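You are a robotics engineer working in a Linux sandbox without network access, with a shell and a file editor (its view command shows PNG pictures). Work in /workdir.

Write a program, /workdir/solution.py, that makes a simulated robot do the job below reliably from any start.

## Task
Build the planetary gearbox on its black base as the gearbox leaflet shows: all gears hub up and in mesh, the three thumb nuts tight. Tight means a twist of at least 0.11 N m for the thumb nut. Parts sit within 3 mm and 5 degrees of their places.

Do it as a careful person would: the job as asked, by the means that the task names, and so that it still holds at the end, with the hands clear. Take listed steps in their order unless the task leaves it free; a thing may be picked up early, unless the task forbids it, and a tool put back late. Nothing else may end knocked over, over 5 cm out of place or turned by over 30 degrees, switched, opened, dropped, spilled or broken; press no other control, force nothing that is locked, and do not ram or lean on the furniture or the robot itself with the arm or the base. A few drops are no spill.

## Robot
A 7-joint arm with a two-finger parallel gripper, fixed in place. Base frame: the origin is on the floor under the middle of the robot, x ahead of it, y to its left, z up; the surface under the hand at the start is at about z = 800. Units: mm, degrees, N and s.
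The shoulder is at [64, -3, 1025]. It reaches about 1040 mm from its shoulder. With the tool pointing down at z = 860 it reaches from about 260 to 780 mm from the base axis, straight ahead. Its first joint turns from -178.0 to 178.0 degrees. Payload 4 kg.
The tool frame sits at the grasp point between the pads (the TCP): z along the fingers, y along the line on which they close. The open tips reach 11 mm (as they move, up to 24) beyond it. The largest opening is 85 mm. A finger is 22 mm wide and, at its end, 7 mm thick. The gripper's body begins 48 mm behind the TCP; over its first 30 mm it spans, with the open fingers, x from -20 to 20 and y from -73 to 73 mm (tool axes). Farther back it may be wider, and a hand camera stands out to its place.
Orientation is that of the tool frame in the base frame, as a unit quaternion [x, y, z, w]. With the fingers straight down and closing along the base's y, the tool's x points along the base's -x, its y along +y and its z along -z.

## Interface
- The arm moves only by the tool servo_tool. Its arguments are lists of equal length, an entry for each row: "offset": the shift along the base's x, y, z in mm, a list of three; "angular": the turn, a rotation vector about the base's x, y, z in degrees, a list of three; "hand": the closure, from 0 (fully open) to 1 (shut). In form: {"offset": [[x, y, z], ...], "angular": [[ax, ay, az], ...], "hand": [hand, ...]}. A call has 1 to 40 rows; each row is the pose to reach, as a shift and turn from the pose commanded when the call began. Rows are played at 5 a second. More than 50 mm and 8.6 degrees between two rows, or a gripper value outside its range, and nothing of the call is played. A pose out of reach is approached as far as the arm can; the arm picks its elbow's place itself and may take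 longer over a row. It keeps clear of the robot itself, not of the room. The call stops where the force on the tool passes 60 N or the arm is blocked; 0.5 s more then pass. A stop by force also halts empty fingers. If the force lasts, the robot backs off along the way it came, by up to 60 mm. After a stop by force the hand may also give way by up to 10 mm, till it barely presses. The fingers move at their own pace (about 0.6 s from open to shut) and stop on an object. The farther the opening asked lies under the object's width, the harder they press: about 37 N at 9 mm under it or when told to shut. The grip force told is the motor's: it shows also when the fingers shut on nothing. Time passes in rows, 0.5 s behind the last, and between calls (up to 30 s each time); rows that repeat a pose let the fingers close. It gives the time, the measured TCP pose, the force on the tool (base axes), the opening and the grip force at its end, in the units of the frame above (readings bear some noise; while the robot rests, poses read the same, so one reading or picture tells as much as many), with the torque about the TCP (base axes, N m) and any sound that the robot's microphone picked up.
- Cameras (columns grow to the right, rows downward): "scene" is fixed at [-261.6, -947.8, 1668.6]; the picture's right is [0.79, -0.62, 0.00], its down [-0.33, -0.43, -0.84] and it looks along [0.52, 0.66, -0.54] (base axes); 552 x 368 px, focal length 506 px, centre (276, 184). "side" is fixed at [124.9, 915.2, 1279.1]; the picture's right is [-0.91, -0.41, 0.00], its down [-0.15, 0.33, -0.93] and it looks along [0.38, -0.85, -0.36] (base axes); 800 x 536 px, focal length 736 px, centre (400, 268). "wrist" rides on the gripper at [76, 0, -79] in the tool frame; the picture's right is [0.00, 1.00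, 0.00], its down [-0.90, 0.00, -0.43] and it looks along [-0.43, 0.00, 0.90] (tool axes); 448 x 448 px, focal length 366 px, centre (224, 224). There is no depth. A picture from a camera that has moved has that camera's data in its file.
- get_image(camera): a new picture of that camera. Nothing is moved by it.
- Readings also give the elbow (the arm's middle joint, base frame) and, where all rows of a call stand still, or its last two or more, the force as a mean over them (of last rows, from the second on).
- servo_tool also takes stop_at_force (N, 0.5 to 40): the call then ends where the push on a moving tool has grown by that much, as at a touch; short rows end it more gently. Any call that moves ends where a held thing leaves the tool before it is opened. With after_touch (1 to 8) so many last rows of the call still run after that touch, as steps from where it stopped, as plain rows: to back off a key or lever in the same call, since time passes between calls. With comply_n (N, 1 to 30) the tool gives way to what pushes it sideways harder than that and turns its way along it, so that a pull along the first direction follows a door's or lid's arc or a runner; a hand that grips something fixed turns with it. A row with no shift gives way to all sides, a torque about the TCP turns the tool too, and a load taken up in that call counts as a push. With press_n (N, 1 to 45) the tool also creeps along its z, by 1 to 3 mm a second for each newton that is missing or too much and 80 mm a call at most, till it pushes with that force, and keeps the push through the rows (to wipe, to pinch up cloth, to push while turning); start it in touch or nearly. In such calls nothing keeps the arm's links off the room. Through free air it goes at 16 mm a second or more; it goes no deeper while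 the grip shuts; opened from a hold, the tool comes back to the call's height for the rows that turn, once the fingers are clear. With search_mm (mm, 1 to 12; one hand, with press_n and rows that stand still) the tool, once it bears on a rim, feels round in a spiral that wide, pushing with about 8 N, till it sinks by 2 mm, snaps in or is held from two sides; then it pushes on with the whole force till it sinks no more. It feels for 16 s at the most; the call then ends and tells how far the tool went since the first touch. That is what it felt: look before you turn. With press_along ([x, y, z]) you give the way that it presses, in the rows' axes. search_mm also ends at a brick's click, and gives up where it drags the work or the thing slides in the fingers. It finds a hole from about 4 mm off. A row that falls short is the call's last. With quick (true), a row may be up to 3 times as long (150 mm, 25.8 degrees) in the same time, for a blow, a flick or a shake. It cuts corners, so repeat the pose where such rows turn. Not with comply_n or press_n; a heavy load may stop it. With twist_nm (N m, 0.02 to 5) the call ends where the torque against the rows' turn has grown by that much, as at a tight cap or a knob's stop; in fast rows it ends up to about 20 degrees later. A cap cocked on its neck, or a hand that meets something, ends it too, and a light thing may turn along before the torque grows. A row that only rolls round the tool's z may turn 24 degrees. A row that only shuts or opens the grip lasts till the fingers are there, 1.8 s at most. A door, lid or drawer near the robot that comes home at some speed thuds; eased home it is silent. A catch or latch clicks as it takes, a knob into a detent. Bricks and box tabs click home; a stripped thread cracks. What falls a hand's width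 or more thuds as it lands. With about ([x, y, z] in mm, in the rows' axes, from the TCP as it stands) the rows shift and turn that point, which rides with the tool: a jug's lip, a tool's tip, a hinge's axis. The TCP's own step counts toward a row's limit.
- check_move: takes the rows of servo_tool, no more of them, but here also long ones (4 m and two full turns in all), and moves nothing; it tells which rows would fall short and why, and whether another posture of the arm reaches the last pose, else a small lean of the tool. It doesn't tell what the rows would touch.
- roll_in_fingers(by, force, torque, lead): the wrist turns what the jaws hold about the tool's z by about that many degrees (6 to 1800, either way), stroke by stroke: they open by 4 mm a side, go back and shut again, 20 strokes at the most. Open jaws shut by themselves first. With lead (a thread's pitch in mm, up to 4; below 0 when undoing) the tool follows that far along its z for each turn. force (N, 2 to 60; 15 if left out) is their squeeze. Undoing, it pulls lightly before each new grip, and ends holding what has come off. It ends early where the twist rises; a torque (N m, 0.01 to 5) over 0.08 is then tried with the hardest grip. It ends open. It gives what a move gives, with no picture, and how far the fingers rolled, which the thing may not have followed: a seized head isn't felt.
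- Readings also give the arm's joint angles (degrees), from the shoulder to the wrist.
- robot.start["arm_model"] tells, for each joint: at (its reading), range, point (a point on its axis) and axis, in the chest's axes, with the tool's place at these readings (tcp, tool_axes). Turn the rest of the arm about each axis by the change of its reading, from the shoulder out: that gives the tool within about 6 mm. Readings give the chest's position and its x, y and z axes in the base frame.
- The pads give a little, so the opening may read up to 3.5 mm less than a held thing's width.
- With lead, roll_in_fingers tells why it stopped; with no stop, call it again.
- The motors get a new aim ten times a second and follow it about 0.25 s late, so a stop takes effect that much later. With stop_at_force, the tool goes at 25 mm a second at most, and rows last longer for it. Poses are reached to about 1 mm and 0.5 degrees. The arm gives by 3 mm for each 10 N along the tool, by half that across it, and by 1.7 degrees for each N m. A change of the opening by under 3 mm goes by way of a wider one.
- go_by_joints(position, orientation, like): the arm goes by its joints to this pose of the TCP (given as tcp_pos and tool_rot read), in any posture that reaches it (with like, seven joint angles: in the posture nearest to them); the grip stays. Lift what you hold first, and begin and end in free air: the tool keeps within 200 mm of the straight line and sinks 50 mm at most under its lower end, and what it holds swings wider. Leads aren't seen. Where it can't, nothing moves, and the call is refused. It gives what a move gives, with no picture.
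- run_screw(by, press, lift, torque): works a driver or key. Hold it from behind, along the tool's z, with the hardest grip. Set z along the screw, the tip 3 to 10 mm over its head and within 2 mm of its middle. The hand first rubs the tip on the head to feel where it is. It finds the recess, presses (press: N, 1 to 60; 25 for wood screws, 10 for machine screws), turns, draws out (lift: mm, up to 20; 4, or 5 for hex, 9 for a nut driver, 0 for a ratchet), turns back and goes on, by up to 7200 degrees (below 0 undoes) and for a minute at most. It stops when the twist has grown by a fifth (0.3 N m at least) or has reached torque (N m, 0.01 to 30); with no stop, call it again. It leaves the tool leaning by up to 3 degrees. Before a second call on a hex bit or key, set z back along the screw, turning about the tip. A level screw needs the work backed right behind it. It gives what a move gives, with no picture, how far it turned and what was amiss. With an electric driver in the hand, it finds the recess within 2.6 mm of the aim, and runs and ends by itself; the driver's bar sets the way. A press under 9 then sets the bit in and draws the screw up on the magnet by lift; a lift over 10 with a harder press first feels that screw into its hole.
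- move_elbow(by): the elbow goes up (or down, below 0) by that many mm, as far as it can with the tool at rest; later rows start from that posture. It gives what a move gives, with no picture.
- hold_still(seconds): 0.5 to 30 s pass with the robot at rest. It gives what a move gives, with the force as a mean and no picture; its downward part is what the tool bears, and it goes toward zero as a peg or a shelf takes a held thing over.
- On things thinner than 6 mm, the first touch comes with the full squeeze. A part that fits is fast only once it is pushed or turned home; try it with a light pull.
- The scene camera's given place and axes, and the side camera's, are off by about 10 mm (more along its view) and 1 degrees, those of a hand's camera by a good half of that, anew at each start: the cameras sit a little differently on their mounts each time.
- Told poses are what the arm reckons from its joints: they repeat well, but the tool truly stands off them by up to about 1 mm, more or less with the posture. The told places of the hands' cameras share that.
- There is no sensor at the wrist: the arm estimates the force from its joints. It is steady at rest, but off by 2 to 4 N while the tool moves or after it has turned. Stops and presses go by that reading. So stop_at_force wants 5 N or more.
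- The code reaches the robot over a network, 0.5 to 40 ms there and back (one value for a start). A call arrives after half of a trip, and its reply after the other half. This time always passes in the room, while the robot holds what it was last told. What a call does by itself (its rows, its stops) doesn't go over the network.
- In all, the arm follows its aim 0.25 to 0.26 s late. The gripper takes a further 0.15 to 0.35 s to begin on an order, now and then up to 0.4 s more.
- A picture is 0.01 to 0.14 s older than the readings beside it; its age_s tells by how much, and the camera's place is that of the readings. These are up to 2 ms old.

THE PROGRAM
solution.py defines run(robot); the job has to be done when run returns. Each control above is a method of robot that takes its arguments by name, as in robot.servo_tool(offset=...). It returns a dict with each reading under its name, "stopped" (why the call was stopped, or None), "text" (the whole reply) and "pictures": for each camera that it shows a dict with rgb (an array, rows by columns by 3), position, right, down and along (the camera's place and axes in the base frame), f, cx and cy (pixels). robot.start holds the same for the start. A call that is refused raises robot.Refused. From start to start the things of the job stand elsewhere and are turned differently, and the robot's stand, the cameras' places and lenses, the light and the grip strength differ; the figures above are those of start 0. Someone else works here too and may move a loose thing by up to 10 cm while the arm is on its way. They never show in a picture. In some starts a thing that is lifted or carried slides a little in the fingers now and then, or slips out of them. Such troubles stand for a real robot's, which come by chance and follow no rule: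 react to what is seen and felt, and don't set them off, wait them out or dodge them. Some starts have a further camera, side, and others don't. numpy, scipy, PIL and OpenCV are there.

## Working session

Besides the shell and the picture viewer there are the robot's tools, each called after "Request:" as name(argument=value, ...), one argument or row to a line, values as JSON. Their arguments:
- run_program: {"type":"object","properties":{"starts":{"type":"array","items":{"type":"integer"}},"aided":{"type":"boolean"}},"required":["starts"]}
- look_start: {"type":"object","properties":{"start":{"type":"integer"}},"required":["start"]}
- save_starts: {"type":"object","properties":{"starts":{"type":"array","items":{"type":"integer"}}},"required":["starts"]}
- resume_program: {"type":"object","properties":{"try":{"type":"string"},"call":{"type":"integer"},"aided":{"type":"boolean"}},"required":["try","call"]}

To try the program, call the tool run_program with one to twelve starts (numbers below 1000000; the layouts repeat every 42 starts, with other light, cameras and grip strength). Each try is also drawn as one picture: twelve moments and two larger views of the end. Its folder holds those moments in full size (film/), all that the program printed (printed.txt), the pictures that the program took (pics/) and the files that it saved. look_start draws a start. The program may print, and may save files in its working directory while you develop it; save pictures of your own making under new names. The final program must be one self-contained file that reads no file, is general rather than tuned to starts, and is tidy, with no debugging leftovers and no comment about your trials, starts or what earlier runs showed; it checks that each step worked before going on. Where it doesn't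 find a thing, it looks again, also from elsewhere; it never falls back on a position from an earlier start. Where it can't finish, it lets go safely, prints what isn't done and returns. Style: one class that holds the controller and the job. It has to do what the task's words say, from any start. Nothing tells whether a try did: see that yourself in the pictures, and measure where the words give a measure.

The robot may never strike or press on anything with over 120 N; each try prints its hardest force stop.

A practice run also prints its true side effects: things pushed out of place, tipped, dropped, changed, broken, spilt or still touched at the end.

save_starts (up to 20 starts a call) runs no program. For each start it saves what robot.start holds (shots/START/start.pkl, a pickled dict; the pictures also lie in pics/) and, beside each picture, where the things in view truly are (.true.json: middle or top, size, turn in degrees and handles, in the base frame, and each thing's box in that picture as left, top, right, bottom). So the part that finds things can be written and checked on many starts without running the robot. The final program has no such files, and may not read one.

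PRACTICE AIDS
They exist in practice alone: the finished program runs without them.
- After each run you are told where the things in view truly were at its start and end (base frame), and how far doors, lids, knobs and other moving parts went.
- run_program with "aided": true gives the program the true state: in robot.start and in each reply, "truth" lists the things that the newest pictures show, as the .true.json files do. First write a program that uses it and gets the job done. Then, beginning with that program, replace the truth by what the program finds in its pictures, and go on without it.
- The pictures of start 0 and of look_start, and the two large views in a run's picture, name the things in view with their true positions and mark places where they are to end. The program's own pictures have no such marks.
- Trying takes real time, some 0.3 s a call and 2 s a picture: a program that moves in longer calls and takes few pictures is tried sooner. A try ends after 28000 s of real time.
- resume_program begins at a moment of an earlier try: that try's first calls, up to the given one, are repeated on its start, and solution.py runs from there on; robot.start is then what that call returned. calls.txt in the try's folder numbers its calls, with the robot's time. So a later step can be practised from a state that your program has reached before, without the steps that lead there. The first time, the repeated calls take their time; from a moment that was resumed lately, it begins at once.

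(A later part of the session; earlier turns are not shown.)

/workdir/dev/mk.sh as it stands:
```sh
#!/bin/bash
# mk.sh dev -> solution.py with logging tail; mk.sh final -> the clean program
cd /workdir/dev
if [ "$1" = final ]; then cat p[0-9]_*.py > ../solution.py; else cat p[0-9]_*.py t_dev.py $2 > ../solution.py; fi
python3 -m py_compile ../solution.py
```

```bash
cd /workdir/dev; cat p7_handle.py p8_job.py t_dev.py
```

```text
    # ------------------------------------------------------------ taking and moving parts

    def grasps(self, part, bands, pitches):
        """The grasps that touch nothing else, best first."""
        found = []
        for band, gap in itertools.product(bands, (11, 6)):
            fingers = np.r_[finger_points(band[0] + gap), finger_points(band[0] - 2)]
            for hold, pitch, penalty in holds(part, band, pitches):
                pose = part.pose @ hold
                lean = 180 - tilt_of(pose)
                if lean < 63 and all(self.clearance(pose @ shift(-back * Z), fingers) > 0.6 for back in (0, 15, 30)):
                    cost = penalty + 0.5 * abs(pitch) + lean ** 2 / 150 + 0.03 * abs(self.roll_of(pose)) + 11 - gap
                    cost += 12 * (self.clearance(pose, fingers, roomy=True) < 0.6) + 20 * abs(pose[2, 1])
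                    found.append(SimpleNamespace(hold=hold, width=band[0], gap=gap, cost=cost))
        for grasp in sorted(found, key=lambda g: g.cost):
            if all(self.posture(shift(up * Z) @ part.pose @ grasp.hold) is not None for up in (0, 60)):
                yield grasp

    def free_spot(self, shape):
        """The flat place within easy reach that has the most room round it."""
        heights = self.maps[2]
        flat = (cv2.morphologyEx(heights, cv2.MORPH_GRADIENT, np.ones((3, 3))) < 0.5) & self.bench_top
        room = np.minimum(ndimage.distance_transform_edt(flat), shape.radius + 45)
        room += 0.3 * np.minimum(ndimage.distance_transform_edt(heights < self.bench + 40), 150)
        rows, columns = np.mgrid[:MAP_SIZE[0]:5, :MAP_SIZE[1]:5].reshape(2, -1)
        points = map_points(self.base, rows, columns, heights[rows, columns])
        beyond = np.maximum(np.abs(np.linalg.norm((points - self.column)[:, :2], axis=1) - 520) - 60, 0)
        return points[np.argmax(room[rows, columns] - 0.3 * beyond
                                - 0.05 * np.linalg.norm(points - origin(self.base), axis=1))]

    def plan_move(self, part):
        """A grasp, and a tool pose that sets the part down in the open: upright if one turn can do it."""
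        shape, spot = part.shape, self.free_spot(part.shape)
        grasps = list(itertools.islice(self.grasps(part, shape.bands, range(-170, 181, 10)), 150))
        for tilt, height in [rest for rest in shape.rests if rest[0] in (0, 90, 180)]:
            choices = []
            for grasp in grasps:
                fingers = finger_points(grasp.width + 8)
                for attitude in set_down_attitudes(grasp.hold, tilt):
                    pose = placed(attitude, shape.middle, spot + height * Z) @ grasp.hold
                    lean = 180 - tilt_of(pose)
                    drop = max(0.0, 1.2 - self.clearance(pose, fingers)) if lean < 63 else np.inf
                    if drop < 3:
                        cost = grasp.cost + lean ** 2 / 150 + 6 * drop + 0.03 * abs(self.roll_of(pose))
                        choices.append((cost, grasp, shift(drop * Z) @ pose))
            for _, grasp, pose in sorted(choices, key=lambda choice: choice[0]):
                if all(self.posture(shift(up * Z) @ pose) is not None for up in (0, 60)):
                    return grasp, pose
        raise RuntimeError(f"the {shape.name} lies where the hand can't take it")

    def holding(self):
        return self.held is not None and self.reading["grip_force"] > 3 and self.opening > self.held.width - 5.5

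    def pick(self, part, grasp):
        """Takes the part and lifts it; says whether it is in the hand."""
        self.chart_obstacles()
        self.set_opening(grasp.width + grasp.gap)
        if not self.travel(part.pose @ grasp.hold @ shift(-48 * Z)):
            return False
        view = self.look()
        pose, _ = refine(part.shape, part.pose, [view], slack=(2, 2, 0.15, 0.2, 0.2, 2))
        if match_scores(part.shape, pose, [view])[0] < 0.4:
            return False
        part.pose = pose
        self.level(part)
        pose = part.pose @ grasp.hold
        self.glide(pose @ shift(-28 * Z))
        if not self.glide(pose, speed=25, stop_at_force=10):
            self.glide(pose @ shift(-48 * Z))
            return False
        self.settle(pose)
        self.set_opening(grasp.width - SQUEEZE)
        self.play([self.tool] * 2)
        grip = inverse(self.tool) @ part.pose
        self.held = SimpleNamespace(shape=part.shape, width=grasp.width, grip=centred(grip))
        self.glide(shift(30 * Z) @ self.tool, speed=60)
        if not self.holding() or self.opening > grasp.width + 2.5:
            self.abandon()
            return False
        self.forget(part)
        return True

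    def abandon(self):
        self.held = None
        self.set_opening(self.opening + 20)

    def check_grip(self):
        """Measures how the part lies in the fingers; says whether it is still there."""
        if not self.holding():
            return False
        held, view = self.held, self.look()
        pose, held.score = refine(held.shape, view.tool @ held.grip, [view], slack=(2, 0.3, 0.05, 0.1, 0.5, 2),
                         axes=view.tool[:3, :3])
        held.grip = inverse(view.tool) @ pose
        return True

    def let_go(self, gap=7):
        """Opens the fingers a little and draws them back."""
        part = SimpleNamespace(shape=self.held.shape, pose=self.tool @ self.held.grip, score=2.0, views=[])
        self.set_opening(self.held.width + gap)
        self.play([self.tool])
        self.held = None
        self.glide(self.tool @ shift(-48 * Z), speed=80)
        return part

    def set_down(self, pose):
        if not self.travel(shift(20 * Z) @ pose) or not self.holding():
            self.abandon()
            return
        self.glide(shift(4 * Z) @ pose, speed=50)
        self.glide(shift(-0.6 * Z) @ pose, speed=6, stop_at_force=6)
        self.loose.append(self.let_go(gap=10))
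        self.chart_obstacles()

    def fetch(self, shape, seats):
        """Gets a part into the hand, held so that it can be fitted; regrasps it if need be."""
        for _ in range(10):
            part = self.locate(shape)
            self.chart_obstacles(without=part)
            pitches = (0,) if shape.radius < 20 else (0, -7, 7, -14, 14)
            direct = (g for g in self.grasps(part, shape.bands[:1], pitches if tilt_of(part.pose) < 50 else ())
                      if self.choose_seat(seats, inverse(g.hold), g.width) is not None)
            grasp = next(direct, None)
            if grasp is None:
                grasp, pose = self.plan_move(part)
                if self.pick(part, grasp):
                    self.set_down(pose)
            elif self.pick(part, grasp):
                return
        raise RuntimeError(f"the {shape.name} could not be picked up")

    def choose_seat(self, seats, grip, width):
        """Of a part's equally good final poses, the one that suits the hand best."""
        fingers, choices = finger_points(width + 7), []
        for seat in seats:
            pose = seat @ inverse(grip)
            roll = self.roll_of(pose)
            if abs(roll) < 145 and self.clearance(pose, fingers) > -0.5:
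                cost = 0.05 * abs(roll) + 0.02 * abs(roll - self.roll_of(self.tool))
                choices.append((cost + 10 * (self.clearance(pose, fingers, roomy=True) < -0.5), pose))
        pose = self.cheapest(choices)
        return None if pose is None else pose @ grip

    # ------------------------------------------------------------ the job

    def seats(self, point, spins):
        return [self.base @ shift(point) @ turn(Z * spin) for spin in spins]

    def fit(self, shape, seats, entry):
        self.fetch(shape, seats)
        held = self.held
        seat = self.choose_seat(seats, held.grip, held.width)
        self.travel(shift((entry + 14) * Z) @ seat @ inverse(held.grip))
        self.check_grip()
        pose = seat @ inverse(held.grip)
        self.glide(shift((entry + 2) * Z) @ pose, speed=50)
        self.settle(shift((entry + 2) * Z) @ pose)
        self.glide(shift(-4 * Z) @ pose, speed=8, stop_at_force=7)
        self.play([self.tool] * 3)
        self.note('left', origin(inverse(seat) @ self.tool @ held.grip).round(2))
        if shape is NUT:
            for k in range(5):
                self.reading = self.robot.roll_in_fingers(by=1800, lead=NUT_PITCH, torque=NUT_TWIST)
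                self.note(self.reading['text'])
                if self.reading['stopped']: break
        part = self.let_go()
        view = self.look()
        part.pose, part.score = refine(shape, placed(part.pose, [0, 0, 0], np.r_[origin(seat)[:2], part.pose[2, 3]]), [view], slack=(0.05, 0.05, 3, 0.1, 0.1, 5))
        self.note('seen', origin(inverse(seat) @ part.pose).round(2), spin_of(inverse(seat) @ part.pose), part.score)
        self.fitted.append(part)
        self.chart_obstacles()

    def spin_on_base(self, part):
        return spin_of(inverse(self.base) @ part.pose)

    def build(self):
        self.find_base()
        anyhow = np.arange(0, 360, 15.0)
        for angle in BUSH_ANGLES:
            self.fit(PIN, self.seats(BUSH_CIRCLE * towards(angle) - PIN_DEPTH * Z, anyhow), PIN_DEPTH)
        self.fit(SUN, self.seats(0 * Z, anyhow), SHAFT_TOP)
        for angle in BUSH_ANGLES:
            spin = 15 - self.spin_on_base(self.fitted_of(SUN)[0])
            self.fit(PLANET, self.seats(BUSH_CIRCLE * towards(angle), spin + np.arange(0, 360, 30.0)), 20)
        spin = np.angle(sum(np.exp(12j * np.radians(self.spin_on_base(p))) for p in self.fitted_of(PLANET)), deg=True) / 36 + 5
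        self.fit(RING, self.seats(0 * Z, spin + np.arange(0, 360, 10.0)), 20)
        self.fit(BRIDGE, self.seats(SHOULDER * Z, POST_ANGLES), 28)
        for hole in ARM_HOLES:
            self.fit(NUT, self.seats(hole + (SHOULDER + 6) * Z, anyhow), 9)


import time, pickle, traceback, resource
np.set_printoptions(precision=2,suppress=True,linewidth=200)
cv2.setNumThreads(1)
def ps(p): return f"{origin(p)} tilt {tilt_of(p):.1f} spin {spin_of(p):.1f}"
class Spy:
    def __init__(s,robot): s.r=robot; s.n=0; s.start=robot.start; s.Refused=robot.Refused; s.d=None
    def __getattr__(s,name):
        def call(**k):
            r=getattr(s.r,name)(**k); s.n+=1
            if name!='get_image' and 'tcp_pos' in r:
                o={a:b for a,b in k.items() if a not in('offset','angular','hand')}
                if 'offset' in k: o=f"{len(k['offset'])}r {np.array(k['offset'][-1])} {np.array(k['angular'][-1]).round(1)} {o or ''}"
                extra={a:b for a,b in r.items() if a not in('stopped','text','clock','tcp_pos','tool_rot','force','wrist_torque','gripper_width','grip_force','joint angles','elbow',"joints allow a turn about the tool's z of",'chest position','chest axes','truth','pictures')}
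                open('log.txt','a').write(f"   #{s.n} {r['clock']} {name[:5]} {o} -> {r['tcp_pos']} F{r['force']} T{r['wrist_torque']} w{r['gripper_width']}/{r['grip_force']} q{np.round(r['joint angles']).astype(int).tolist()} {r['stopped'] or ''} {extra or ''}\n")
            return r
        return call
class Dev(GearboxBuilder):
    tag='base'; nv=0
    def note(self,*a): open('log.txt','a').write(f"@{self.robot.n} v{self.nv-1} "+' '.join(f'{x:.2f}' if isinstance(x,(float,np.floating)) else str(x) for x in a)+'\n')
    def look(self):
        v=super().look(); h=self.held
        pickle.dump(dict(tag=self.tag,n=self.robot.n,png=cv2.imencode('.png',v.image)[1],told=v.told,tool=v.tool,opening=v.opening,f=v.f,centre=v.centre,base=self.base,err=self.mount_error,mount=self.mount,
            held=h and (h.shape.name,h.grip),parts=[(p.shape.name,p.pose) for p in self.loose],fitted=[(p.shape.name,p.pose) for p in self.fitted]),open('V.pkl','ab'))
        v.index=self.nv; self.nv+=1
        return v
def trace(name,show):
    f=getattr(GearboxBuilder,name,None)
    if f is None: return
    def g(self,*a,**k):
        old=self.tag; self.tag=name; before=self.held and self.held.grip
        r=f(self,*a,**k); self.tag=old
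        try: self.note(name.upper(),*show(self,r,before,*a))
        except Exception as e: self.note(name.upper(),r,'(log error)',e)
        return r
    setattr(Dev,name,g)
trace('find_base',lambda s,r,b:(ps(s.base),origin(s.mount_error),turn_vector(s.mount_error)))
trace('survey',lambda s,r,b,*a:[f"\n      {p.shape.name} {middle_of(p).round(0)} t{tilt_of(p.pose):.0f} s{p.score:.2f}" for p in s.loose])
trace('inspect',lambda s,r,b,p:(r,p.shape.name,middle_of(p),'tilt',tilt_of(p.pose),'score',p.score,len(p.views)))
trace('pick',lambda s,r,b,p,g:(r,p.shape.name,middle_of(p),'pitch',180-tilt_of(g.hold),'roll',s.roll_of(s.tool),'gap',g.gap,'w',s.opening,s.reading['grip_force']))
trace('check_grip',lambda s,r,b,*a:(r,origin(s.held.grip)-origin(b),turn_vector(s.held.grip@inverse(b)),s.held.score))
trace('plan_move',lambda s,r,b,p:(ps(r[1]),'part',ps(r[1]@inverse(r[0].hold))))
for n in ('fit','set_down','abandon','insert','screw_on','verify'): trace(n,lambda s,r,b,*a:(r,))
def run(robot):
    t=time.time(); d=Dev(Spy(robot))
    try: getattr(d,'run',d.build)()
    except Exception: print(traceback.format_exc()[-600:]); d.note(traceback.format_exc())
    print('fitted',len(d.fitted),'real',round(time.time()-t),'cpu',round(time.process_time()),'MB',resource.getrusage(0).ru_maxrss//1000)
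```

```bash
cd /workdir/dev; cat common.py data.py ed.py t5.py
```

```text
import pickle, json, glob, numpy as np
def truth(s):
    out=[]
    for f in sorted(glob.glob(f'/workdir/shots/{s}/pics/*.true.json')):
        for t in json.load(open(f))['things']:
            if not any(o['name']==t['name'] and o['centre']==t['centre'] for o in out): out.append(t)
    return out
def start(s): return pickle.load(open(f'/workdir/shots/{s}/start.pkl','rb'))
import cv2
def sheet(ims,cols,path='/tmp/a.png',scale=1,labels=None):
    ims=[np.ascontiguousarray(cv2.resize(np.ascontiguousarray(i),None,fx=scale,fy=scale,interpolation=cv2.INTER_CUBIC if scale>1 else cv2.INTER_AREA)) for i in ims]
    h=max(i.shape[0] for i in ims); w=max(i.shape[1] for i in ims)
    out=np.zeros((h*(-(-len(ims)//cols)),w*cols,3),np.uint8)
    for k,i in enumerate(ims):
        if i.ndim==2: i=np.dstack([i]*3)
        if labels: cv2.putText(i,str(labels[k]),(3,14),0,0.45,(0,255,0),1)
        out[k//cols*h:k//cols*h+i.shape[0],k%cols*w:k%cols*w+i.shape[1]]=i
    cv2.imwrite(path,out[:,:,::-1])
import sys,glob,pickle,os
from common import *
src=''.join(open(f).read() for f in sorted(glob.glob('/workdir/dev/p[0-9]_*.py')))
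open('/workdir/dev/main.py','w').write(src)
from main import *
class Fake:
    def __init__(s,n): s.start=start(n%42)
    def get_image(s,camera): return {'pictures':{'wrist':s.p}}
def mkview(g,e):
    t=e['told']; g.robot.p=dict(rgb=cv2.imdecode(e['png'],1),position=t[:3,3],right=t[:3,0],down=t[:3,1],along=t[:3,2],f=e['f'],cx=224,cy=224)
    g.reading=dict(tcp_pos=e['tool'][:3,3],tool_rot=Rotation.from_matrix(e['tool'][:3,:3]).as_quat(),gripper_width=e['opening'])
    v=g.look(); v.tag=e['tag']; return v
def load(n):
    D=pickle.load(open(sorted(glob.glob(f'/workdir/runs/*_start{n}/D.pkl'))[0],'rb'))
    g=GearboxBuilder(Fake(n)); g.base=D['base']; g.mount_error=D['err']; g.mount=D['mount']; g.bench=g.base[2,3]-PLATE_HEIGHT
    return g,[mkview(g,e) for e in D['log']],D['truth']
SETS=[0,1,2,5,11,13,15,26,29,33,40]
def overlay(shape,pose,v,size=300,half=None,gain=1.2,draw=True):
    c=apply(pose,shape.middle); u=project(v,c); half=half or max(shape.radius,shape.height/2)*1.5
    s=size/(2*half*v.f/np.linalg.norm(c-origin(v.camera)))
    M=np.array([[s,0,size/2-s*u[0]],[0,s,size/2-s*u[1]]])
    im=np.clip(cv2.warpAffine(v.image,M,(size,size),flags=cv2.INTER_CUBIC)*gain,0,255).astype(np.uint8)
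    if draw:
        for p in visible_edges(shape,pose,v)[1]: cv2.circle(im,tuple(np.rint((M@np.r_[p,1])*16).astype(int).tolist()),12,(0,255,0),-1,cv2.LINE_AA,4)
    return im
BY={s.name:s for s in SHAPES}
def load0():
    P=pickle.load(open('/workdir/runs/005_start0/P.pkl','rb')); g=GearboxBuilder(Fake(0)); x=np.load('/workdir/dev/x0.npy')[5:]; g.mount_error=shift(x[:3])@turn(x[3:]); V=[]
    for p in P:
        g.robot.p=p[1]; g.reading={'tcp_pos':p[2],'tool_rot':p[3],'gripper_width':p[4]}; V.append(g.look())
    return g,V
def brute(shape,c,views,tilts,reach=3):
    G=level_grid(reach,.7); H=[]
    for t in tilts:
        for a in attitudes(shape,t):
            p=placed(a,shape.middle,np.array(c,float)); s=match_scores(shape,p,views,G,200); H.append((s.max(),shift(G[s.argmax()])@p))
    H.sort(key=lambda h:-h[0])
    return max((refine(shape,p,views) for _,p in H[:4]),key=lambda r:r[1])
class F:
    def __init__(s,p): s.p='/workdir/dev/'+p; s.t=open(s.p).read()
    def __enter__(s): return s
    def __call__(s,a,b):
        assert s.t.count(a)==1,(s.t.count(a),a); s.t=s.t.replace(a,b)
    def between(s,a,b,new):
        i=s.t.index(a); j=s.t.index(b,i+1) if b else len(s.t); s.t=s.t[:i]+new+s.t[j:]
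    def __exit__(s,t,*a):
        if t is None: open(s.p,'w').write(s.t)
from data import *
import time
np.set_printoptions(precision=1,suppress=True)
for n in map(int,sys.argv[1:]):
    g,V,T=load(n); S=[v for v in V if v.tag=='survey']; it=iter(V[11:]+[None]*30)
    g.look_at=lambda *a,**k: next(it); g.set_opening=lambda o:None
    t0=time.time(); g.survey(0); print('start',n,round(time.time()-t0),len(g.loose))
    for part in g.loose:
        t0=time.time(); g.level(part); shape=part.shape; g.chart_obstacles(without=part)
        pitches = (0,) if shape.radius < 20 else (0, -7, 7, -14, 14)
        gr=next(g.grasps(part, shape.bands[:1], pitches if tilt_of(part.pose) < 50 else ()),None)
        if gr is None:
            try:
                gr,pose=g.plan_move(part); print('  ',shape.name,middle_of(part),round(part.score,2),'tilt',round(tilt_of(part.pose)),'MOVE pitch',round(180-tilt_of(gr.hold)),'lean',round(180-tilt_of(part.pose@gr.hold)),round(180-tilt_of(pose)),'to',origin(pose@inverse(gr.hold)),round(tilt_of(pose@inverse(gr.hold))),apply(inverse(gr.hold),shape.bands[1][1]*Z),round(time.time()-t0))
            except RuntimeError as e: print('  ',e,middle_of(part),part.score)
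        elif tilt_of(part.pose)>9 or gr.cost>5: print('  ',shape.name,middle_of(part),round(part.score,2),'tilt',round(tilt_of(part.pose)),'direct',round(gr.cost,1),round(g.roll_of(part.pose@gr.hold)))
```

```bash
cd /workdir/dev; export OMP_NUM_THREADS=1 OPENBLAS_NUM_THREADS=1; sed -i 's/BY={s.name:s for s in SHAPES}/BY={s.name:s for s in (PIN,SUN,PLANET,RING,BRIDGE,NUT)}/' data.py; (timeout 500 python3 t5.py 0 1 2 > /tmp/o1 2>&1 &) ; sleep 3; timeout 500 python3 t5.py 26 33 40 > /tmp/o2 2>&1; sleep 20; cat /tmp/o1 /tmp/o2
```

```text
start 0 13 18
   thumb nut [ 613.2 -202.8  808.3] 1.08 tilt 10 direct 1.8 -35
   thumb nut [562.6 -36.9 807. ] 1.02 tilt 0 direct 14.3 -76
   thumb nut [ 578.9 -165.6  811. ] 0.63 tilt 90 MOVE pitch 70 lean 20 20 to [ 500.4 -161.6  818.8] 90 [ 0.  -0.  18.3] 3
   the planet pin lies where the hand can't take it [476.8 336.4 814.5] 0.5912402140719826
   the planet pin lies where the hand can't take it [671.6 119.4 803.9] 0.5406251452314229
   the planet pin lies where the hand can't take it [487.5 185.1 813.4] 0.5239393091852187
   the planet pin lies where the hand can't take it [ 377.6 -345.5  803.6] 0.5037348810506714
start 1 12 11
   thumb nut [610.6 305.2 806.3] 1.06 tilt 17 MOVE pitch 20 lean 5 20 to [373.5 395.  799.4] 0 [ 0.  -0.  18.3] 3
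   sun gear [610.6 197.  808.8] 1.2 tilt 0 MOVE pitch 10 lean 10 10 to [373.5 395.  799. ] 0 [ 4.4 -0.  32.7] 2
start 2 12 10
   thumb nut [ 734.1 -316.4  808.6] 0.8 tilt 48 MOVE pitch 60 lean 12 60 to [523.1 205.6 799.2] 0 [-8.6 -0.  22.1] 3
   thumb nut [572.9 152.8 814.8] 0.58 tilt 177 MOVE pitch 150 lean 33 60 to [521.3 148.6 810.2] 90 [-3.   0.  20.3] 4
   planet gear [702.4 307.  807.9] 1.18 tilt 0 MOVE pitch 0 lean 0 0 to [523.1 205.6 799.3] 0 [ 3.  -0.  20.1] 5
   the planet pin lies where the hand can't take it [760.8 -39.1 813.6] 0.8354708009228087
start 26 12 12
   thumb nut [ 405.3 -170.7  807.4] 1.09 tilt 10 direct 4.7 -133
   thumb nut [ 635.7 -454.8  802.3] 1.08 tilt 9 MOVE pitch 10 lean 19 10 to [439.4 260.8 800.5] 0 [-8.6 -0.  22.1] 3
start 33 14 12
   thumb nut [ 736.1 -225.5  808.1] 1.07 tilt 10 MOVE pitch 10 lean 3 10 to [ 590.3 -234.7  809.3] 0 [-2.5 -0.  19.7] 7
   thumb nut [ 859.4 -116.8  808.6] 1.05 tilt 18 MOVE pitch 10 lean 28 10 to [ 590.3 -234.7  809.3] 0 [-2.5 -0.  19.7] 8
   thumb nut [ 665.8 -159.5  816.9] 1.05 tilt 12 direct 1.3 12
   sun gear [752.8 163.9 811.6] 1.14 tilt 0 MOVE pitch 10 lean 10 10 to [ 585.3 -229.7  808.9] 0 [-4.4 -0.  32.7] 5
   planet gear [688.7 471.4 811. ] 1.06 tilt 0 MOVE pitch 20 lean 20 20 to [ 585.3 -229.7  809.4] 0 [-8.8 -0.  32.8] 11
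   planet pin [716.5 330.1 816.3] 0.97 tilt 0 MOVE pitch 10 lean 10 10 to [ 575.3 -234.7  809.6] 0 [-2.5 -0.  18.8] 9
   planet pin [676.7 138.6 816.1] 0.94 tilt 0 MOVE pitch 10 lean 10 10 to [ 575.3 -234.7  809.6] 0 [-3.  -0.  20.4] 3
start 40 21 12
   ring gear [ 456.5 -223.2  841.2] 0.94 tilt 9 direct 1.8 41
   thumb nut [ 730.1 -140.   809.4] 1.01 tilt 9 MOVE pitch 10 lean 5 10 to [ 412.1 -380.9  801.4] 0 [-2.5  0.  19.7] 5
   thumb nut [ 597.  -183.2  816.2] 1.0 tilt 17 MOVE pitch 10 lean 7 10 to [ 590.6 -234.   809.4] 0 [ 2.5 -0.  19.7] 4
   sun gear [597.  168.9 815.5] 0.74 tilt 28 MOVE pitch 10 lean 18 10 to [ 397.1 -376.   801.1] 0 [ 4.4 -0.  32.7] 4
   planet gear [493.6  53.8 816.4] 0.84 tilt 35 MOVE pitch 10 lean 36 10 to [ 397.1 -376.   801.6] 0 [ 4.4 -0.  32.8] 3
```

View /workdir/start0/pics/000_side.png

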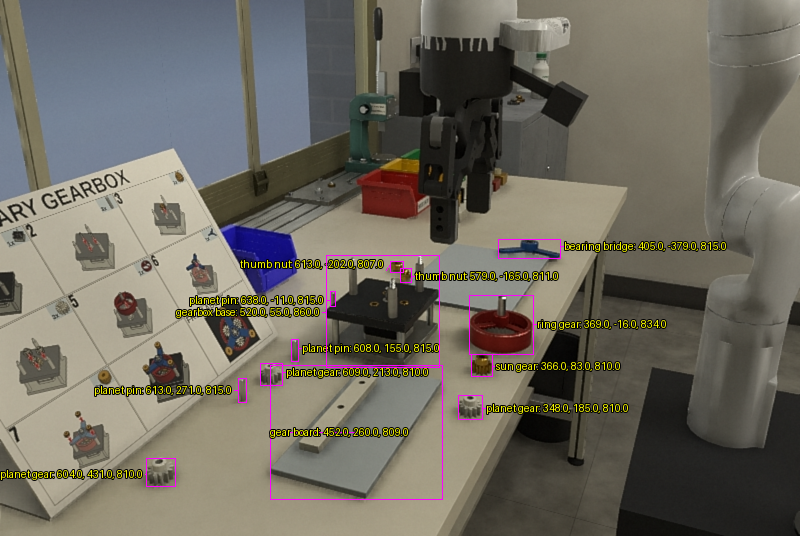

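```bash
cd /workdir/dev; ./mk.sh dev
```

```text
(no output)
```

Request:
run_program(
  starts=[0,3,8,9],
)

```text
start 0: the program ran to its end; ended at 555 s after 364 calls; force stops 0; side effects: none; picture: runs/008_start0/film.png
truly, at the start (base frame, mm): planet pin middle [613.0, 271.0, 815.0], turned 111.0 degrees; planet gear middle [348.0, 185.0, 810.0], turned 53.0 degrees; planet pin middle [608.0, 155.0, 815.0], turned -41.0 degrees; planet gear middle [604.0, 431.0, 810.0], turned 43.0 degrees; planet pin middle [638.0, -11.0, 815.0], turned -40.0 degrees; planet gear middle [609.0, 213.0, 810.0], turned -77.0 degrees; sun gear middle [366.0, 83.0, 810.0], turned 170.0 degrees; ring gear middle [369.0, -16.0, 834.0], turned -81.0 degrees; bearing bridge middle [405.0, -379.0, 815.0], turned 73.0 degrees; thumb nut middle [613.0, -202.0, 807.0], turned 119.0 degrees; thumb nut middle [562.0, -37.0, 807.0], turned 79.0 degrees; thumb nut middle [579.0, -165.0, 811.0], turned -86.0 degrees; gear board middle [452.0, 260.0, 809.0], turned -88.0 degrees; gearbox base middle [520.0, 55.0, 860.0], turned -90.0 degrees
truly, at the end (base frame, mm): planet pin middle [525.0, 76.0, 871.0], turned 82.0 degrees; planet gear middle [348.0, 185.0, 810.0], turned 53.0 degrees; planet pin middle [489.0, 55.0, 871.0], turned -86.0 degrees; planet gear middle [604.0, 431.0, 810.0], turned 43.0 degrees; planet pin middle [525.0, 34.0, 871.0], turned -62.0 degrees; planet gear middle [609.0, 213.0, 810.0], turned -77.0 degrees; sun gear middle [506.0, -165.0, 818.0], turned 88.0 degrees; ring gear middle [369.0, -16.0, 834.0], turned -81.0 degrees; bearing bridge middle [405.0, -379.0, 815.0], turned 73.0 degrees; thumb nut middle [613.0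, -202.0, 807.0], turned 119.0 degrees; thumb nut middle [562.0, -37.0, 807.0], turned 79.0 degrees; thumb nut middle [579.0, -165.0, 811.0], turned -86.0 degrees; ring board middle [470.0, -227.0, 804.0], turned -90.0 degrees; gearbox base middle [520.0, 55.0, 860.0], turned -90.0 degrees; parts bin middle [832.0, -61.0, 838.0], turned -92.0 degrees; dowel pin middle [622.0, -529.0, 831.0], turned -90.0 degrees
truly, parts that move: vise release button slides from 0 (shut) to 6 (open) mm: -0 at the start, -0 to -0 on the way, -0 at the end
t):
  File "solution.py", line 1274, in run
    try: getattr(d,'run',d.build)()
         ~~~~~~~~~~~~~~~~~~~~~~~~^^
  File "solution.py", line 1219, in build
    self.fit(SUN, self.seats(0 * Z, anyhow), SHAFT_TOP)
    ~~~~~~~~^^^^^^^^^^^^^^^^^^^^^^^^^^^^^^^^^^^^^^^^^^^
  File "solution.py", line 1260, in g
    r=f(self,*a,**k); self.tag=old
  File "solution.py", line 1188, in fit
    self.fetch(shape, seats)
    ~~~~~~~~~~^^^^^^^^^^^^^^
  File "solution.py", line 1168, in fetch
    raise RuntimeError(f"the {shape.name} could not be picked up")
RuntimeError: the sun gear could not be picked up

fitted 3 real 609 cpu 67 MB 249

start 3: the program ran to its end; ended at 676 s after 451 calls; force stops 0; side effects: planet on the floor; bearing bridge is still touched; picture: runs/008_start3/film.png
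truly, at the start (base frame, mm): planet pin middle [581.0, 186.0, 815.0], turned 66.0 degrees; planet gear middle [430.0, 392.0, 810.0], turned -21.0 degrees; planet pin middle [620.0, 45.0, 815.0], turned 104.0 degrees; planet gear middle [389.0, 69.0, 810.0], turned 15.0 degrees; planet pin middle [616.0, 290.0, 815.0], turned -164.0 degrees; planet gear middle [602.0, -98.0, 810.0], turned 47.0 degrees; sun gear middle [545.0, 406.0, 810.0], turned 108.0 degrees; ring gear middle [397.0, -140.0, 842.0], turned 15.0 degrees; bearing bridge middle [535.0, -335.0, 817.0], turned -74.0 degrees; thumb nut middle [569.0, -168.0, 815.0], turned -73.0 degrees; thumb nut middle [358.0, -281.0, 807.0], turned 19.0 degrees; thumb nut middle [692.0, -218.0, 807.0], turned -52.0 degrees; gearbox base middle [520.0, 5.0, 860.0], turned -90.0 degrees; ring board middle [480.0, -235.0, 804.0], turned -90.0 degrees; gear board middle [490.0, 225.0, 809.0], turned -90.0 degrees; gearbox leaflet middle [758.0, 207.0, 933.0], turned -95.0 degrees
truly, at the end (base frame, mm): planet pin middle [578.0, 182.0, 804.0], turned -7.0 degrees; planet gear middle [104.0, 1728.0, 14.0], turned -43.0 degrees; planet pin middle [483.0, 3.0, 870.0], turned -49.0 degrees; planet gear middle [539.0, 19.0, 878.0], turned 19.0 degrees; planet pin middle [514.0, 33.0, 871.0], turned -174.0 degrees; planet gear middle [559.0, -45.0, 878.0], turned 121.0 degrees; sun gear middle [523.0, -2.0, 878.0], turned 36.0 degrees; ring gear middle [518.0, 5.0, 925.0], turned 35.0 degrees; bearing bridge middle [535.0, -335.0, 847.0], turned -74.0 degrees; thumb nut middle [569.0, -168.0, 815.0], turned -73.0 degrees; thumb nut middle [358.0, -281.0, 807.0], turned 19.0 degrees; thumb nut middle [692.0, -218.0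, 807.0], turned -52.0 degrees; ring board middle [480.0, -235.0, 804.0], turned -90.0 degrees; dowel pin middle [622.0, -579.0, 831.0], turned -90.0 degrees; dowel pin middle [622.0, -607.0, 831.0], turned -90.0 degrees; medium bolt middle [743.0, -551.0, 807.0], turned -76.0 degrees
truly, parts that move: vise release button slides from 0 (shut) to 6 (open) mm: -0 at the start, -0 to -0 on the way, -0 at the end; vise handle turns from 0 (shut) to 360 (open) degrees: 0 at the start, 0 to 0 on the way, 0 at the end
getattr(d,'run',d.build)()
         ~~~~~~~~~~~~~~~~~~~~~~~~^^
  File "solution.py", line 1225, in build
    self.fit(BRIDGE, self.seats(SHOULDER * Z, POST_ANGLES), 28)
    ~~~~~~~~^^^^^^^^^^^^^^^^^^^^^^^^^^^^^^^^^^^^^^^^^^^^^^^^^^^
  File "solution.py", line 1260, in g
    r=f(self,*a,**k); self.tag=old
  File "solution.py", line 1191, in fit
    self.travel(shift((entry + 14) * Z) @ seat @ inverse(held.grip))
                ~~~~~~~~~~~~~~~~~~~~~~~~^~~~~~
ValueError: matmul: Input operand 1 does not have enough dimensions (has 0, gufunc core with signature (n?,k),(k,m?)->(n?,m?) requires 1)

fitted 8 real 772 cpu 88 MB 266

start 8: the program ran to its end; ended at 559 s after 364 calls; force stops 0; side effects: none; picture: runs/008_start8/film.png
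truly, at the start (base frame, mm): planet pin middle [568.0, 273.0, 823.0], turned -99.0 degrees; planet gear middle [485.0, 145.0, 810.0], turned -115.0 degrees; planet pin middle [703.0, -65.0, 815.0], turned 33.0 degrees; planet gear middle [485.0, -31.0, 810.0], turned 93.0 degrees; planet pin middle [624.0, 403.0, 815.0], turned -127.0 degrees; planet gear middle [680.0, 157.0, 810.0], turned 137.0 degrees; sun gear middle [458.0, 295.0, 810.0], turned -141.0 degrees; ring gear middle [435.0, -126.0, 838.0], turned 112.0 degrees; bearing bridge middle [551.0, -304.0, 817.0], turned 162.0 degrees; thumb nut middle [509.0, 31.0, 807.0], turned 104.0 degrees; thumb nut middle [577.0, -116.0, 815.0], turned 142.0 degrees; thumb nut middle [684.0, -291.0, 807.0], turned 4.0 degrees; gearbox base middle [620.0, 55.0, 860.0], turned -90.0 degrees; gear board middle [590.0, 275.0, 809.0], turned -90.0 degrees; ring board middle [555.0, -203.0, 804.0], turned -91.0 degrees
truly, at the end (base frame, mm): planet pin middle [625.0, 76.0, 871.0], turned -151.0 degrees; planet gear middle [485.0, 145.0, 810.0], turned -115.0 degrees; planet pin middle [625.0, 34.0, 871.0], turned 11.0 degrees; planet gear middle [485.0, -31.0, 810.0], turned 93.0 degrees; planet pin middle [589.0, 55.0, 871.0], turned -159.0 degrees; planet gear middle [680.0, 157.0, 810.0], turned 137.0 degrees; sun gear middle [590.0, -191.0, 818.0], turned 171.0 degrees; ring gear middle [435.0, -126.0, 838.0], turned 112.0 degrees; bearing bridge middle [551.0, -304.0, 817.0], turned 162.0 degrees; thumb nut middle [509.0, 31.0, 807.0], turned 104.0 degrees; thumb nut middle [577.0, -116.0, 815.0], turned 142.0 degrees; thumb nut middle [684.0, -291.0, 807.0], turned 4.0 degrees; ring board middle [555.0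, -203.0, 804.0], turned -91.0 degrees; gearbox base middle [620.0, 55.0, 860.0], turned -90.0 degrees; dowel pin middle [722.0, -529.0, 831.0], turned -90.0 degrees; parts bin middle [932.0, -61.0, 838.0], turned -92.0 degrees
truly, parts that move: vise release button slides from 0 (shut) to 6 (open) mm: -0 at the start, -0 to -0 on the way, -0 at the end
t):
  File "solution.py", line 1274, in run
    try: getattr(d,'run',d.build)()
         ~~~~~~~~~~~~~~~~~~~~~~~~^^
  File "solution.py", line 1219, in build
    self.fit(SUN, self.seats(0 * Z, anyhow), SHAFT_TOP)
    ~~~~~~~~^^^^^^^^^^^^^^^^^^^^^^^^^^^^^^^^^^^^^^^^^^^
  File "solution.py", line 1260, in g
    r=f(self,*a,**k); self.tag=old
  File "solution.py", line 1188, in fit
    self.fetch(shape, seats)
    ~~~~~~~~~~^^^^^^^^^^^^^^
  File "solution.py", line 1168, in fetch
    raise RuntimeError(f"the {shape.name} could not be picked up")
RuntimeError: the sun gear could not be picked up

fitted 3 real 644 cpu 67 MB 249

start 9: the program ran to its end; ended at 567 s after 354 calls; force stops 0; side effects: none; picture: runs/008_start9/film.png
truly, at the start (base frame, mm): planet pin middle [335.0, 72.0, 815.0], turned -145.0 degrees; planet gear middle [440.0, 523.0, 810.0], turned -11.0 degrees; planet pin middle [606.0, 391.0, 815.0], turned 120.0 degrees; planet gear middle [356.0, 224.0, 810.0], turned -115.0 degrees; planet pin middle [581.0, 16.0, 815.0], turned -5.0 degrees; planet gear middle [361.0, 170.0, 810.0], turned -57.0 degrees; sun gear middle [422.0, 361.0, 810.0], turned 21.0 degrees; ring gear middle [357.0, -49.0, 839.0], turned 163.0 degrees; bearing bridge middle [406.0, -256.0, 817.0], turned 144.0 degrees; thumb nut middle [633.0, 122.0, 807.0], turned -64.0 degrees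; thumb nut middle [544.0, -220.0, 815.0], turned 142.0 degrees; thumb nut middle [347.0, -134.0, 807.0], turned -175.0 degrees; ring board middle [480.0, -135.0, 804.0], turned -90.0 degrees; gearbox base middle [520.0, 105.0, 860.0], turned -90.0 degrees
truly, at the end (base frame, mm): planet pin middle [525.0, 126.0, 871.0], turned -155.0 degrees; planet gear middle [440.0, 523.0, 810.0], turned -11.0 degrees; planet pin middle [525.0, 84.0, 871.0], turned 110.0 degrees; planet gear middle [356.0, 224.0, 810.0], turned -115.0 degrees; planet pin middle [489.0, 105.0, 871.0], turned 72.0 degrees; planet gear middle [361.0, 170.0, 810.0], turned -57.0 degrees; sun gear middle [513.0, -115.0, 818.0], turned -40.0 degrees; ring gear middle [357.0, -49.0, 839.0], turned 163.0 degrees; bearing bridge middle [406.0, -256.0, 817.0], turned 144.0 degrees; thumb nut middle [633.0, 122.0, 807.0], turned -64.0 degrees; thumb nut middle [544.0, -220.0, 815.0], turned 142.0 degrees; thumb nut middle [347.0, -134.0, 807.0], turned -175.0 degrees; ring board middle [480.0, -135.0, 804.0], turned -90.0 degrees; gearbox base middle [520.0, 105.0, 860.0], turned -90.0 degrees; parts bin middle [832.0, -11.0, 838.0], turned -92.0 degrees; dowel pin middle [622.0, -479.0, 831.0], turned -90.0 degrees
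truly, parts that move: vise release button slides from 0 (shut) to 6 (open) mm: -0 at the start, -0 to -0 on the way, -0 at the end
t):
  File "solution.py", line 1274, in run
    try: getattr(d,'run',d.build)()
         ~~~~~~~~~~~~~~~~~~~~~~~~^^
  File "solution.py", line 1219, in build
    self.fit(SUN, self.seats(0 * Z, anyhow), SHAFT_TOP)
    ~~~~~~~~^^^^^^^^^^^^^^^^^^^^^^^^^^^^^^^^^^^^^^^^^^^
  File "solution.py", line 1260, in g
    r=f(self,*a,**k); self.tag=old
  File "solution.py", line 1188, in fit
    self.fetch(shape, seats)
    ~~~~~~~~~~^^^^^^^^^^^^^^
  File "solution.py", line 1168, in fetch
    raise RuntimeError(f"the {shape.name} could not be picked up")
RuntimeError: the sun gear could not be picked up

fitted 3 real 660 cpu 67 MB 250
```

```bash
cd /workdir/runs; grep -v '^   #' 008_start0/log.txt | cut -c1-170 | head -50; echo; grep -v '^   #' 008_start3/log.txt | cut -c1-170 | grep '^@' | head -80
```

```text
@23 v10 FIND_BASE [512.71  54.77 865.72] tilt 0.0 spin 0.4 [  0.93   2.39 -15.26] [-0.13  0.28 -0.71]
@61 v29 SURVEY 
      ring gear [368. -17. 834.] t0 s1.04 
      bearing bridge [ 418. -384.  814.] t6 s1.02 
      thumb nut [ 613. -202.  807.] t6 s1.02 
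      thumb nut [562. -35. 808.] t15 s0.97 
      thumb nut [ 581. -165.  807.] t7 s0.65 
      sun gear [365.  82. 808.] t10 s0.85 
      planet gear [608. 213. 809.] t2 s0.81 
      planet gear [348. 184. 810.] t2 s0.71 
      planet gear [603. 430. 810.] t3 s0.67 
      planet pin [612. 271. 815.] t1 s0.87 
      planet pin [638. -10. 815.] t2 s0.81 
      planet pin [607. 154. 815.] t0 s0.80
@65 v31 INSPECT True planet pin [612.97 270.48 814.87] tilt 0.00 score 1.12 2
@76 v32 PICK True planet pin [612.79 270.69 814.87] pitch 0.00 roll 30.46 gap 11 w 8.00 36.20
@78 v33 CHECK_GRIP True [-0.39  0.13  0.  ] [0.   0.11 0.01] 1.21
@84 v33 left [ 0.39 -0.04  2.56]
@88 v34 seen [-0.01  0.    2.08] 0.41 1.16
@88 v34 FIT None
@93 v36 INSPECT True planet pin [638.06 -11.24 814.87] tilt 0.00 score 1.31 2
@104 v37 PICK True planet pin [638.15 -10.94 814.89] pitch 0.00 roll 6.77 gap 11 w 8.00 37.10
@106 v38 CHECK_GRIP True [-0.09 -0.12  0.  ] [-0.   -0.19 -0.08] 0.92
@112 v38 left [0.13 0.16 2.36]
@116 v39 seen [-0.   -0.02  1.5 ] -0.26 1.21
@116 v39 FIT None
@121 v41 INSPECT True planet pin [607.44 154.13 814.94] tilt 0.00 score 0.74 2
@132 v42 PICK True planet pin [607.7  154.84 814.95] pitch 0.00 roll 34.71 gap 11 w 8.00 36.70
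@134 v43 CHECK_GRIP True [-0.58  0.03 -0.  ] [-0.01  0.4   0.03] 0.98
@140 v43 left [ 0.14 -0.06  2.24]
@144 v44 seen [-0.03  0.02  3.24] 0.47 1.22
@144 v44 FIT None
@149 v46 INSPECT True sun gear [365.26  83.09 810.11] tilt 0.00 score 1.56 2
@149 v46 PLAN_MOVE [ 504.43 -165.3   845.53] tilt 180.0 spin -29.3 part [ 504.43 -165.3   808.07] tilt 0.0 spin -40.0
@160 v47 PICK True sun gear [365.48  82.8  810.14] pitch 0.00 roll 16.36 gap 11 w 16.80 31.60
@166 v47 SET_DOWN None
@171 v49 INSPECT True sun gear [ 504.74 -165.    818.12] tilt 0.00 score 1.58 2
@171 v49 PLAN_MOVE [ 504.43 -165.3   845.53] tilt 180.0 spin -23.6 part [ 504.43 -165.3   808.07] tilt 0.0 spin 20.0
@182 v50 PICK True sun gear [ 504.34 -165.05  818.13] pitch 0.00 roll -3.14 gap 11 w 16.80 32.20
@188 v50 SET_DOWN None
@193 v52 INSPECT True sun gear [ 505.11 -166.44  818.49] tilt 0.00 score 1.55 2
@193 v52 PLAN_MOVE [ 504.43 -165.3   845.53] tilt 180.0 spin -25.3 part [ 504.43 -165.3   808.07] tilt 0.0 spin 20.0
@204 v53 PICK True sun gear [ 505.11 -166.55  818.5 ] pitch 0.00 roll -4.68 gap 11 w 16.80 31.70
@210 v53 SET_DOWN None
@215 v55 INSPECT True sun gear [ 505.25 -165.28  818.58] tilt 0.00 score 1.55 2
@215 v55 PLAN_MOVE [ 504.43 -165.3   845.53] tilt 180.0 spin -15.7 part [ 504.43 -165.3   808.07] tilt 0.0 spin 20.0
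@226 v56 PICK True sun gear [ 505.23 -165.38  818.58] pitch 0.00 roll 4.33 gap 11 w 16.80 33.50
@232 v56 SET_DOWN None
@237 v58 INSPECT True sun gear [ 504.45 -165.52  817.91] tilt 0.00 score 1.60 2
@237 v58 PLAN_MOVE [ 504.43 -165.3   845.53] tilt 180.0 spin -21.6 part [ 504.43 -165.3   808.07] tilt 0.0 spin 20.0

@23 v10 FIND_BASE [511.74   4.35 865.36] tilt 0.0 spin -0.2 [ 1.86 -1.27  5.54] [ 0.3  -0.23 -0.56]
@61 v29 SURVEY 
@65 v31 INSPECT True planet pin [615.17 289.75 814.94] tilt 0.00 score 1.05 2
@76 v32 PICK True planet pin [615.29 290.06 814.94] pitch 0.00 roll 30.39 gap 11 w 8.10 22.00
@78 v33 CHECK_GRIP True [-1.1  -0.71  0.  ] [-0.    0.15 -0.08] 1.42
@84 v33 left [-0.32  0.2   2.48]
@88 v34 seen [-0.01  0.01  2.06] -0.49 1.17
@88 v34 FIT None
@93 v36 INSPECT True planet pin [580.29 185.64 815.34] tilt 0.00 score 1.07 2
@104 v37 PICK True planet pin [580.67 185.5  815.34] pitch 0.00 roll -6.39 gap 11 w 8.10 22.10
@105 v37 CHECK_GRIP False (log error) 'types.SimpleNamespace' object has no attribute 'score'
@111 v37 left [ 0.46  0.86 -3.83]
@115 v38 seen [-0.    0.01 -4.65] 0.11 -0.02
@115 v38 FIT None
@122 v41 INSPECT False planet pin [518.67 163.93 833.03] tilt 0.76 score 0.72 0
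@160 v60 SURVEY 
@166 v63 INSPECT False planet pin [ 619.24 -591.31  815.01] tilt 0.39 score 0.62 0
@169 v63 INSPECT False planet pin [525.32 155.51 812.58] tilt 89.34 score 0.59 0
@172 v63 INSPECT False planet pin [618.75  44.62 814.9 ] tilt 0.68 score 0.58 0
@175 v63 INSPECT False planet pin [516.84 301.26 812.97] tilt 90.70 score 0.57 0
@178 v63 INSPECT False planet pin [522.54 292.   821.62] tilt 90.02 score 0.53 0
@184 v66 INSPECT False planet pin [ 699.96 -547.5   815.32] tilt 0.84 score 0.53 0
@222 v85 SURVEY 
@228 v88 INSPECT False planet pin [520.19 224.21 832.7 ] tilt 2.94 score 0.76 0
@266 v107 SURVEY 
@271 v109 INSPECT True planet pin [619.27  44.33 814.97] tilt 0.00 score 1.02 2
@282 v110 PICK True planet pin [618.95  44.19 814.96] pitch 0.00 roll 164.72 gap 11 w 8.10 22.10
@285 v111 CHECK_GRIP True [-1.64 -0.73  0.  ] [-0.01 -0.21  0.16] 1.04
@291 v111 left [ 0.2  -0.15 14.3 ]
@295 v112 seen [ 0.   -0.   12.96] -0.60 1.10
@295 v112 FIT None
@300 v114 INSPECT True sun gear [544.63 405.79 810.8 ] tilt 0.00 score 1.55 2
@311 v115 PICK True sun gear [544.9  406.04 810.82] pitch 0.00 roll 0.23 gap 11 w 15.60 19.00
@313 v116 CHECK_GRIP True [ 1.34 -0.32  0.  ] [-0.01 -0.06 -1.05] 1.08
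@319 v116 left [ 0.01  1.18 18.02]
@323 v117 seen [ 0.01 -0.   17.25] -1.86 -0.01
@323 v117 FIT None
@328 v119 INSPECT True planet gear [387.82  68.01 809.56] tilt 0.00 score 1.26 2
@339 v120 PICK True planet gear [387.56  68.08 809.59] pitch 0.00 roll 11.72 gap 11 w 14.70 17.30
@341 v121 CHECK_GRIP True [-0.21 -0.19 -0.01] [-0.01  0.33 -0.44] 1.22
@347 v121 left [-0.1  -0.06 20.  ]
@351 v122 seen [ 0.   -0.01 19.87] 0.24 -0.11
@351 v122 FIT None
@356 v124 INSPECT True planet gear [601.13 -98.45 809.99] tilt 0.00 score 1.31 2
@367 v125 PICK True planet gear [601.35 -98.42 810.04] pitch 0.00 roll -15.45 gap 11 w 14.50 19.30
@369 v126 CHECK_GRIP True [ 0.06  0.11 -0.01] [0.   0.39 0.88] 1.19
@375 v126 left [ 3.13 -1.95 24.14]
@379 v127 seen [-0.   -0.   23.67] -0.51 -0.01
@379 v127 FIT None
@384 v129 INSPECT True planet gear [429.71 390.77 809.82] tilt 0.00 score 1.23 2
@395 v130 PICK True planet gear [429.75 391.   809.87] pitch 0.00 roll -2.97 gap 11 w 14.00 16.40
@397 v131 CHECK_GRIP True [-0.22  0.13 -0.01] [0.   0.32 0.06] 1.04
@403 v131 left [ 2.12  1.81 27.36]
@407 v132 seen [ 0.   -0.01 27.64] 0.19 -0.00
@407 v132 FIT None
@412 v134 INSPECT True ring gear [ 396.09 -140.23  841.63] tilt 0.00 score 1.20 2
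@423 v135 PICK True ring gear [ 396.18 -139.96  841.92] pitch 0.00 roll -4.10 gap 11 w 12.00 22.00
@425 v136 CHECK_GRIP True [ 0.71 -0.12 -0.01] [ 0.03  0.08 -0.02] 0.28
@431 v136 left [ 1.52  0.59 25.06]
@435 v137 seen [-0.    0.   24.99] 0.51 0.13
@435 v137 FIT None
@440 v139 INSPECT True bearing bridge [ 520.39 -339.33  816.75] tilt 0.00 score 1.07 2
@451 v140 PICK True bearing bridge [ 520.86 -339.23  816.85] pitch 7.00 roll -27.88 gap 11 w 33.60 20.30
@451 v140 Traceback (most recent call last):
```

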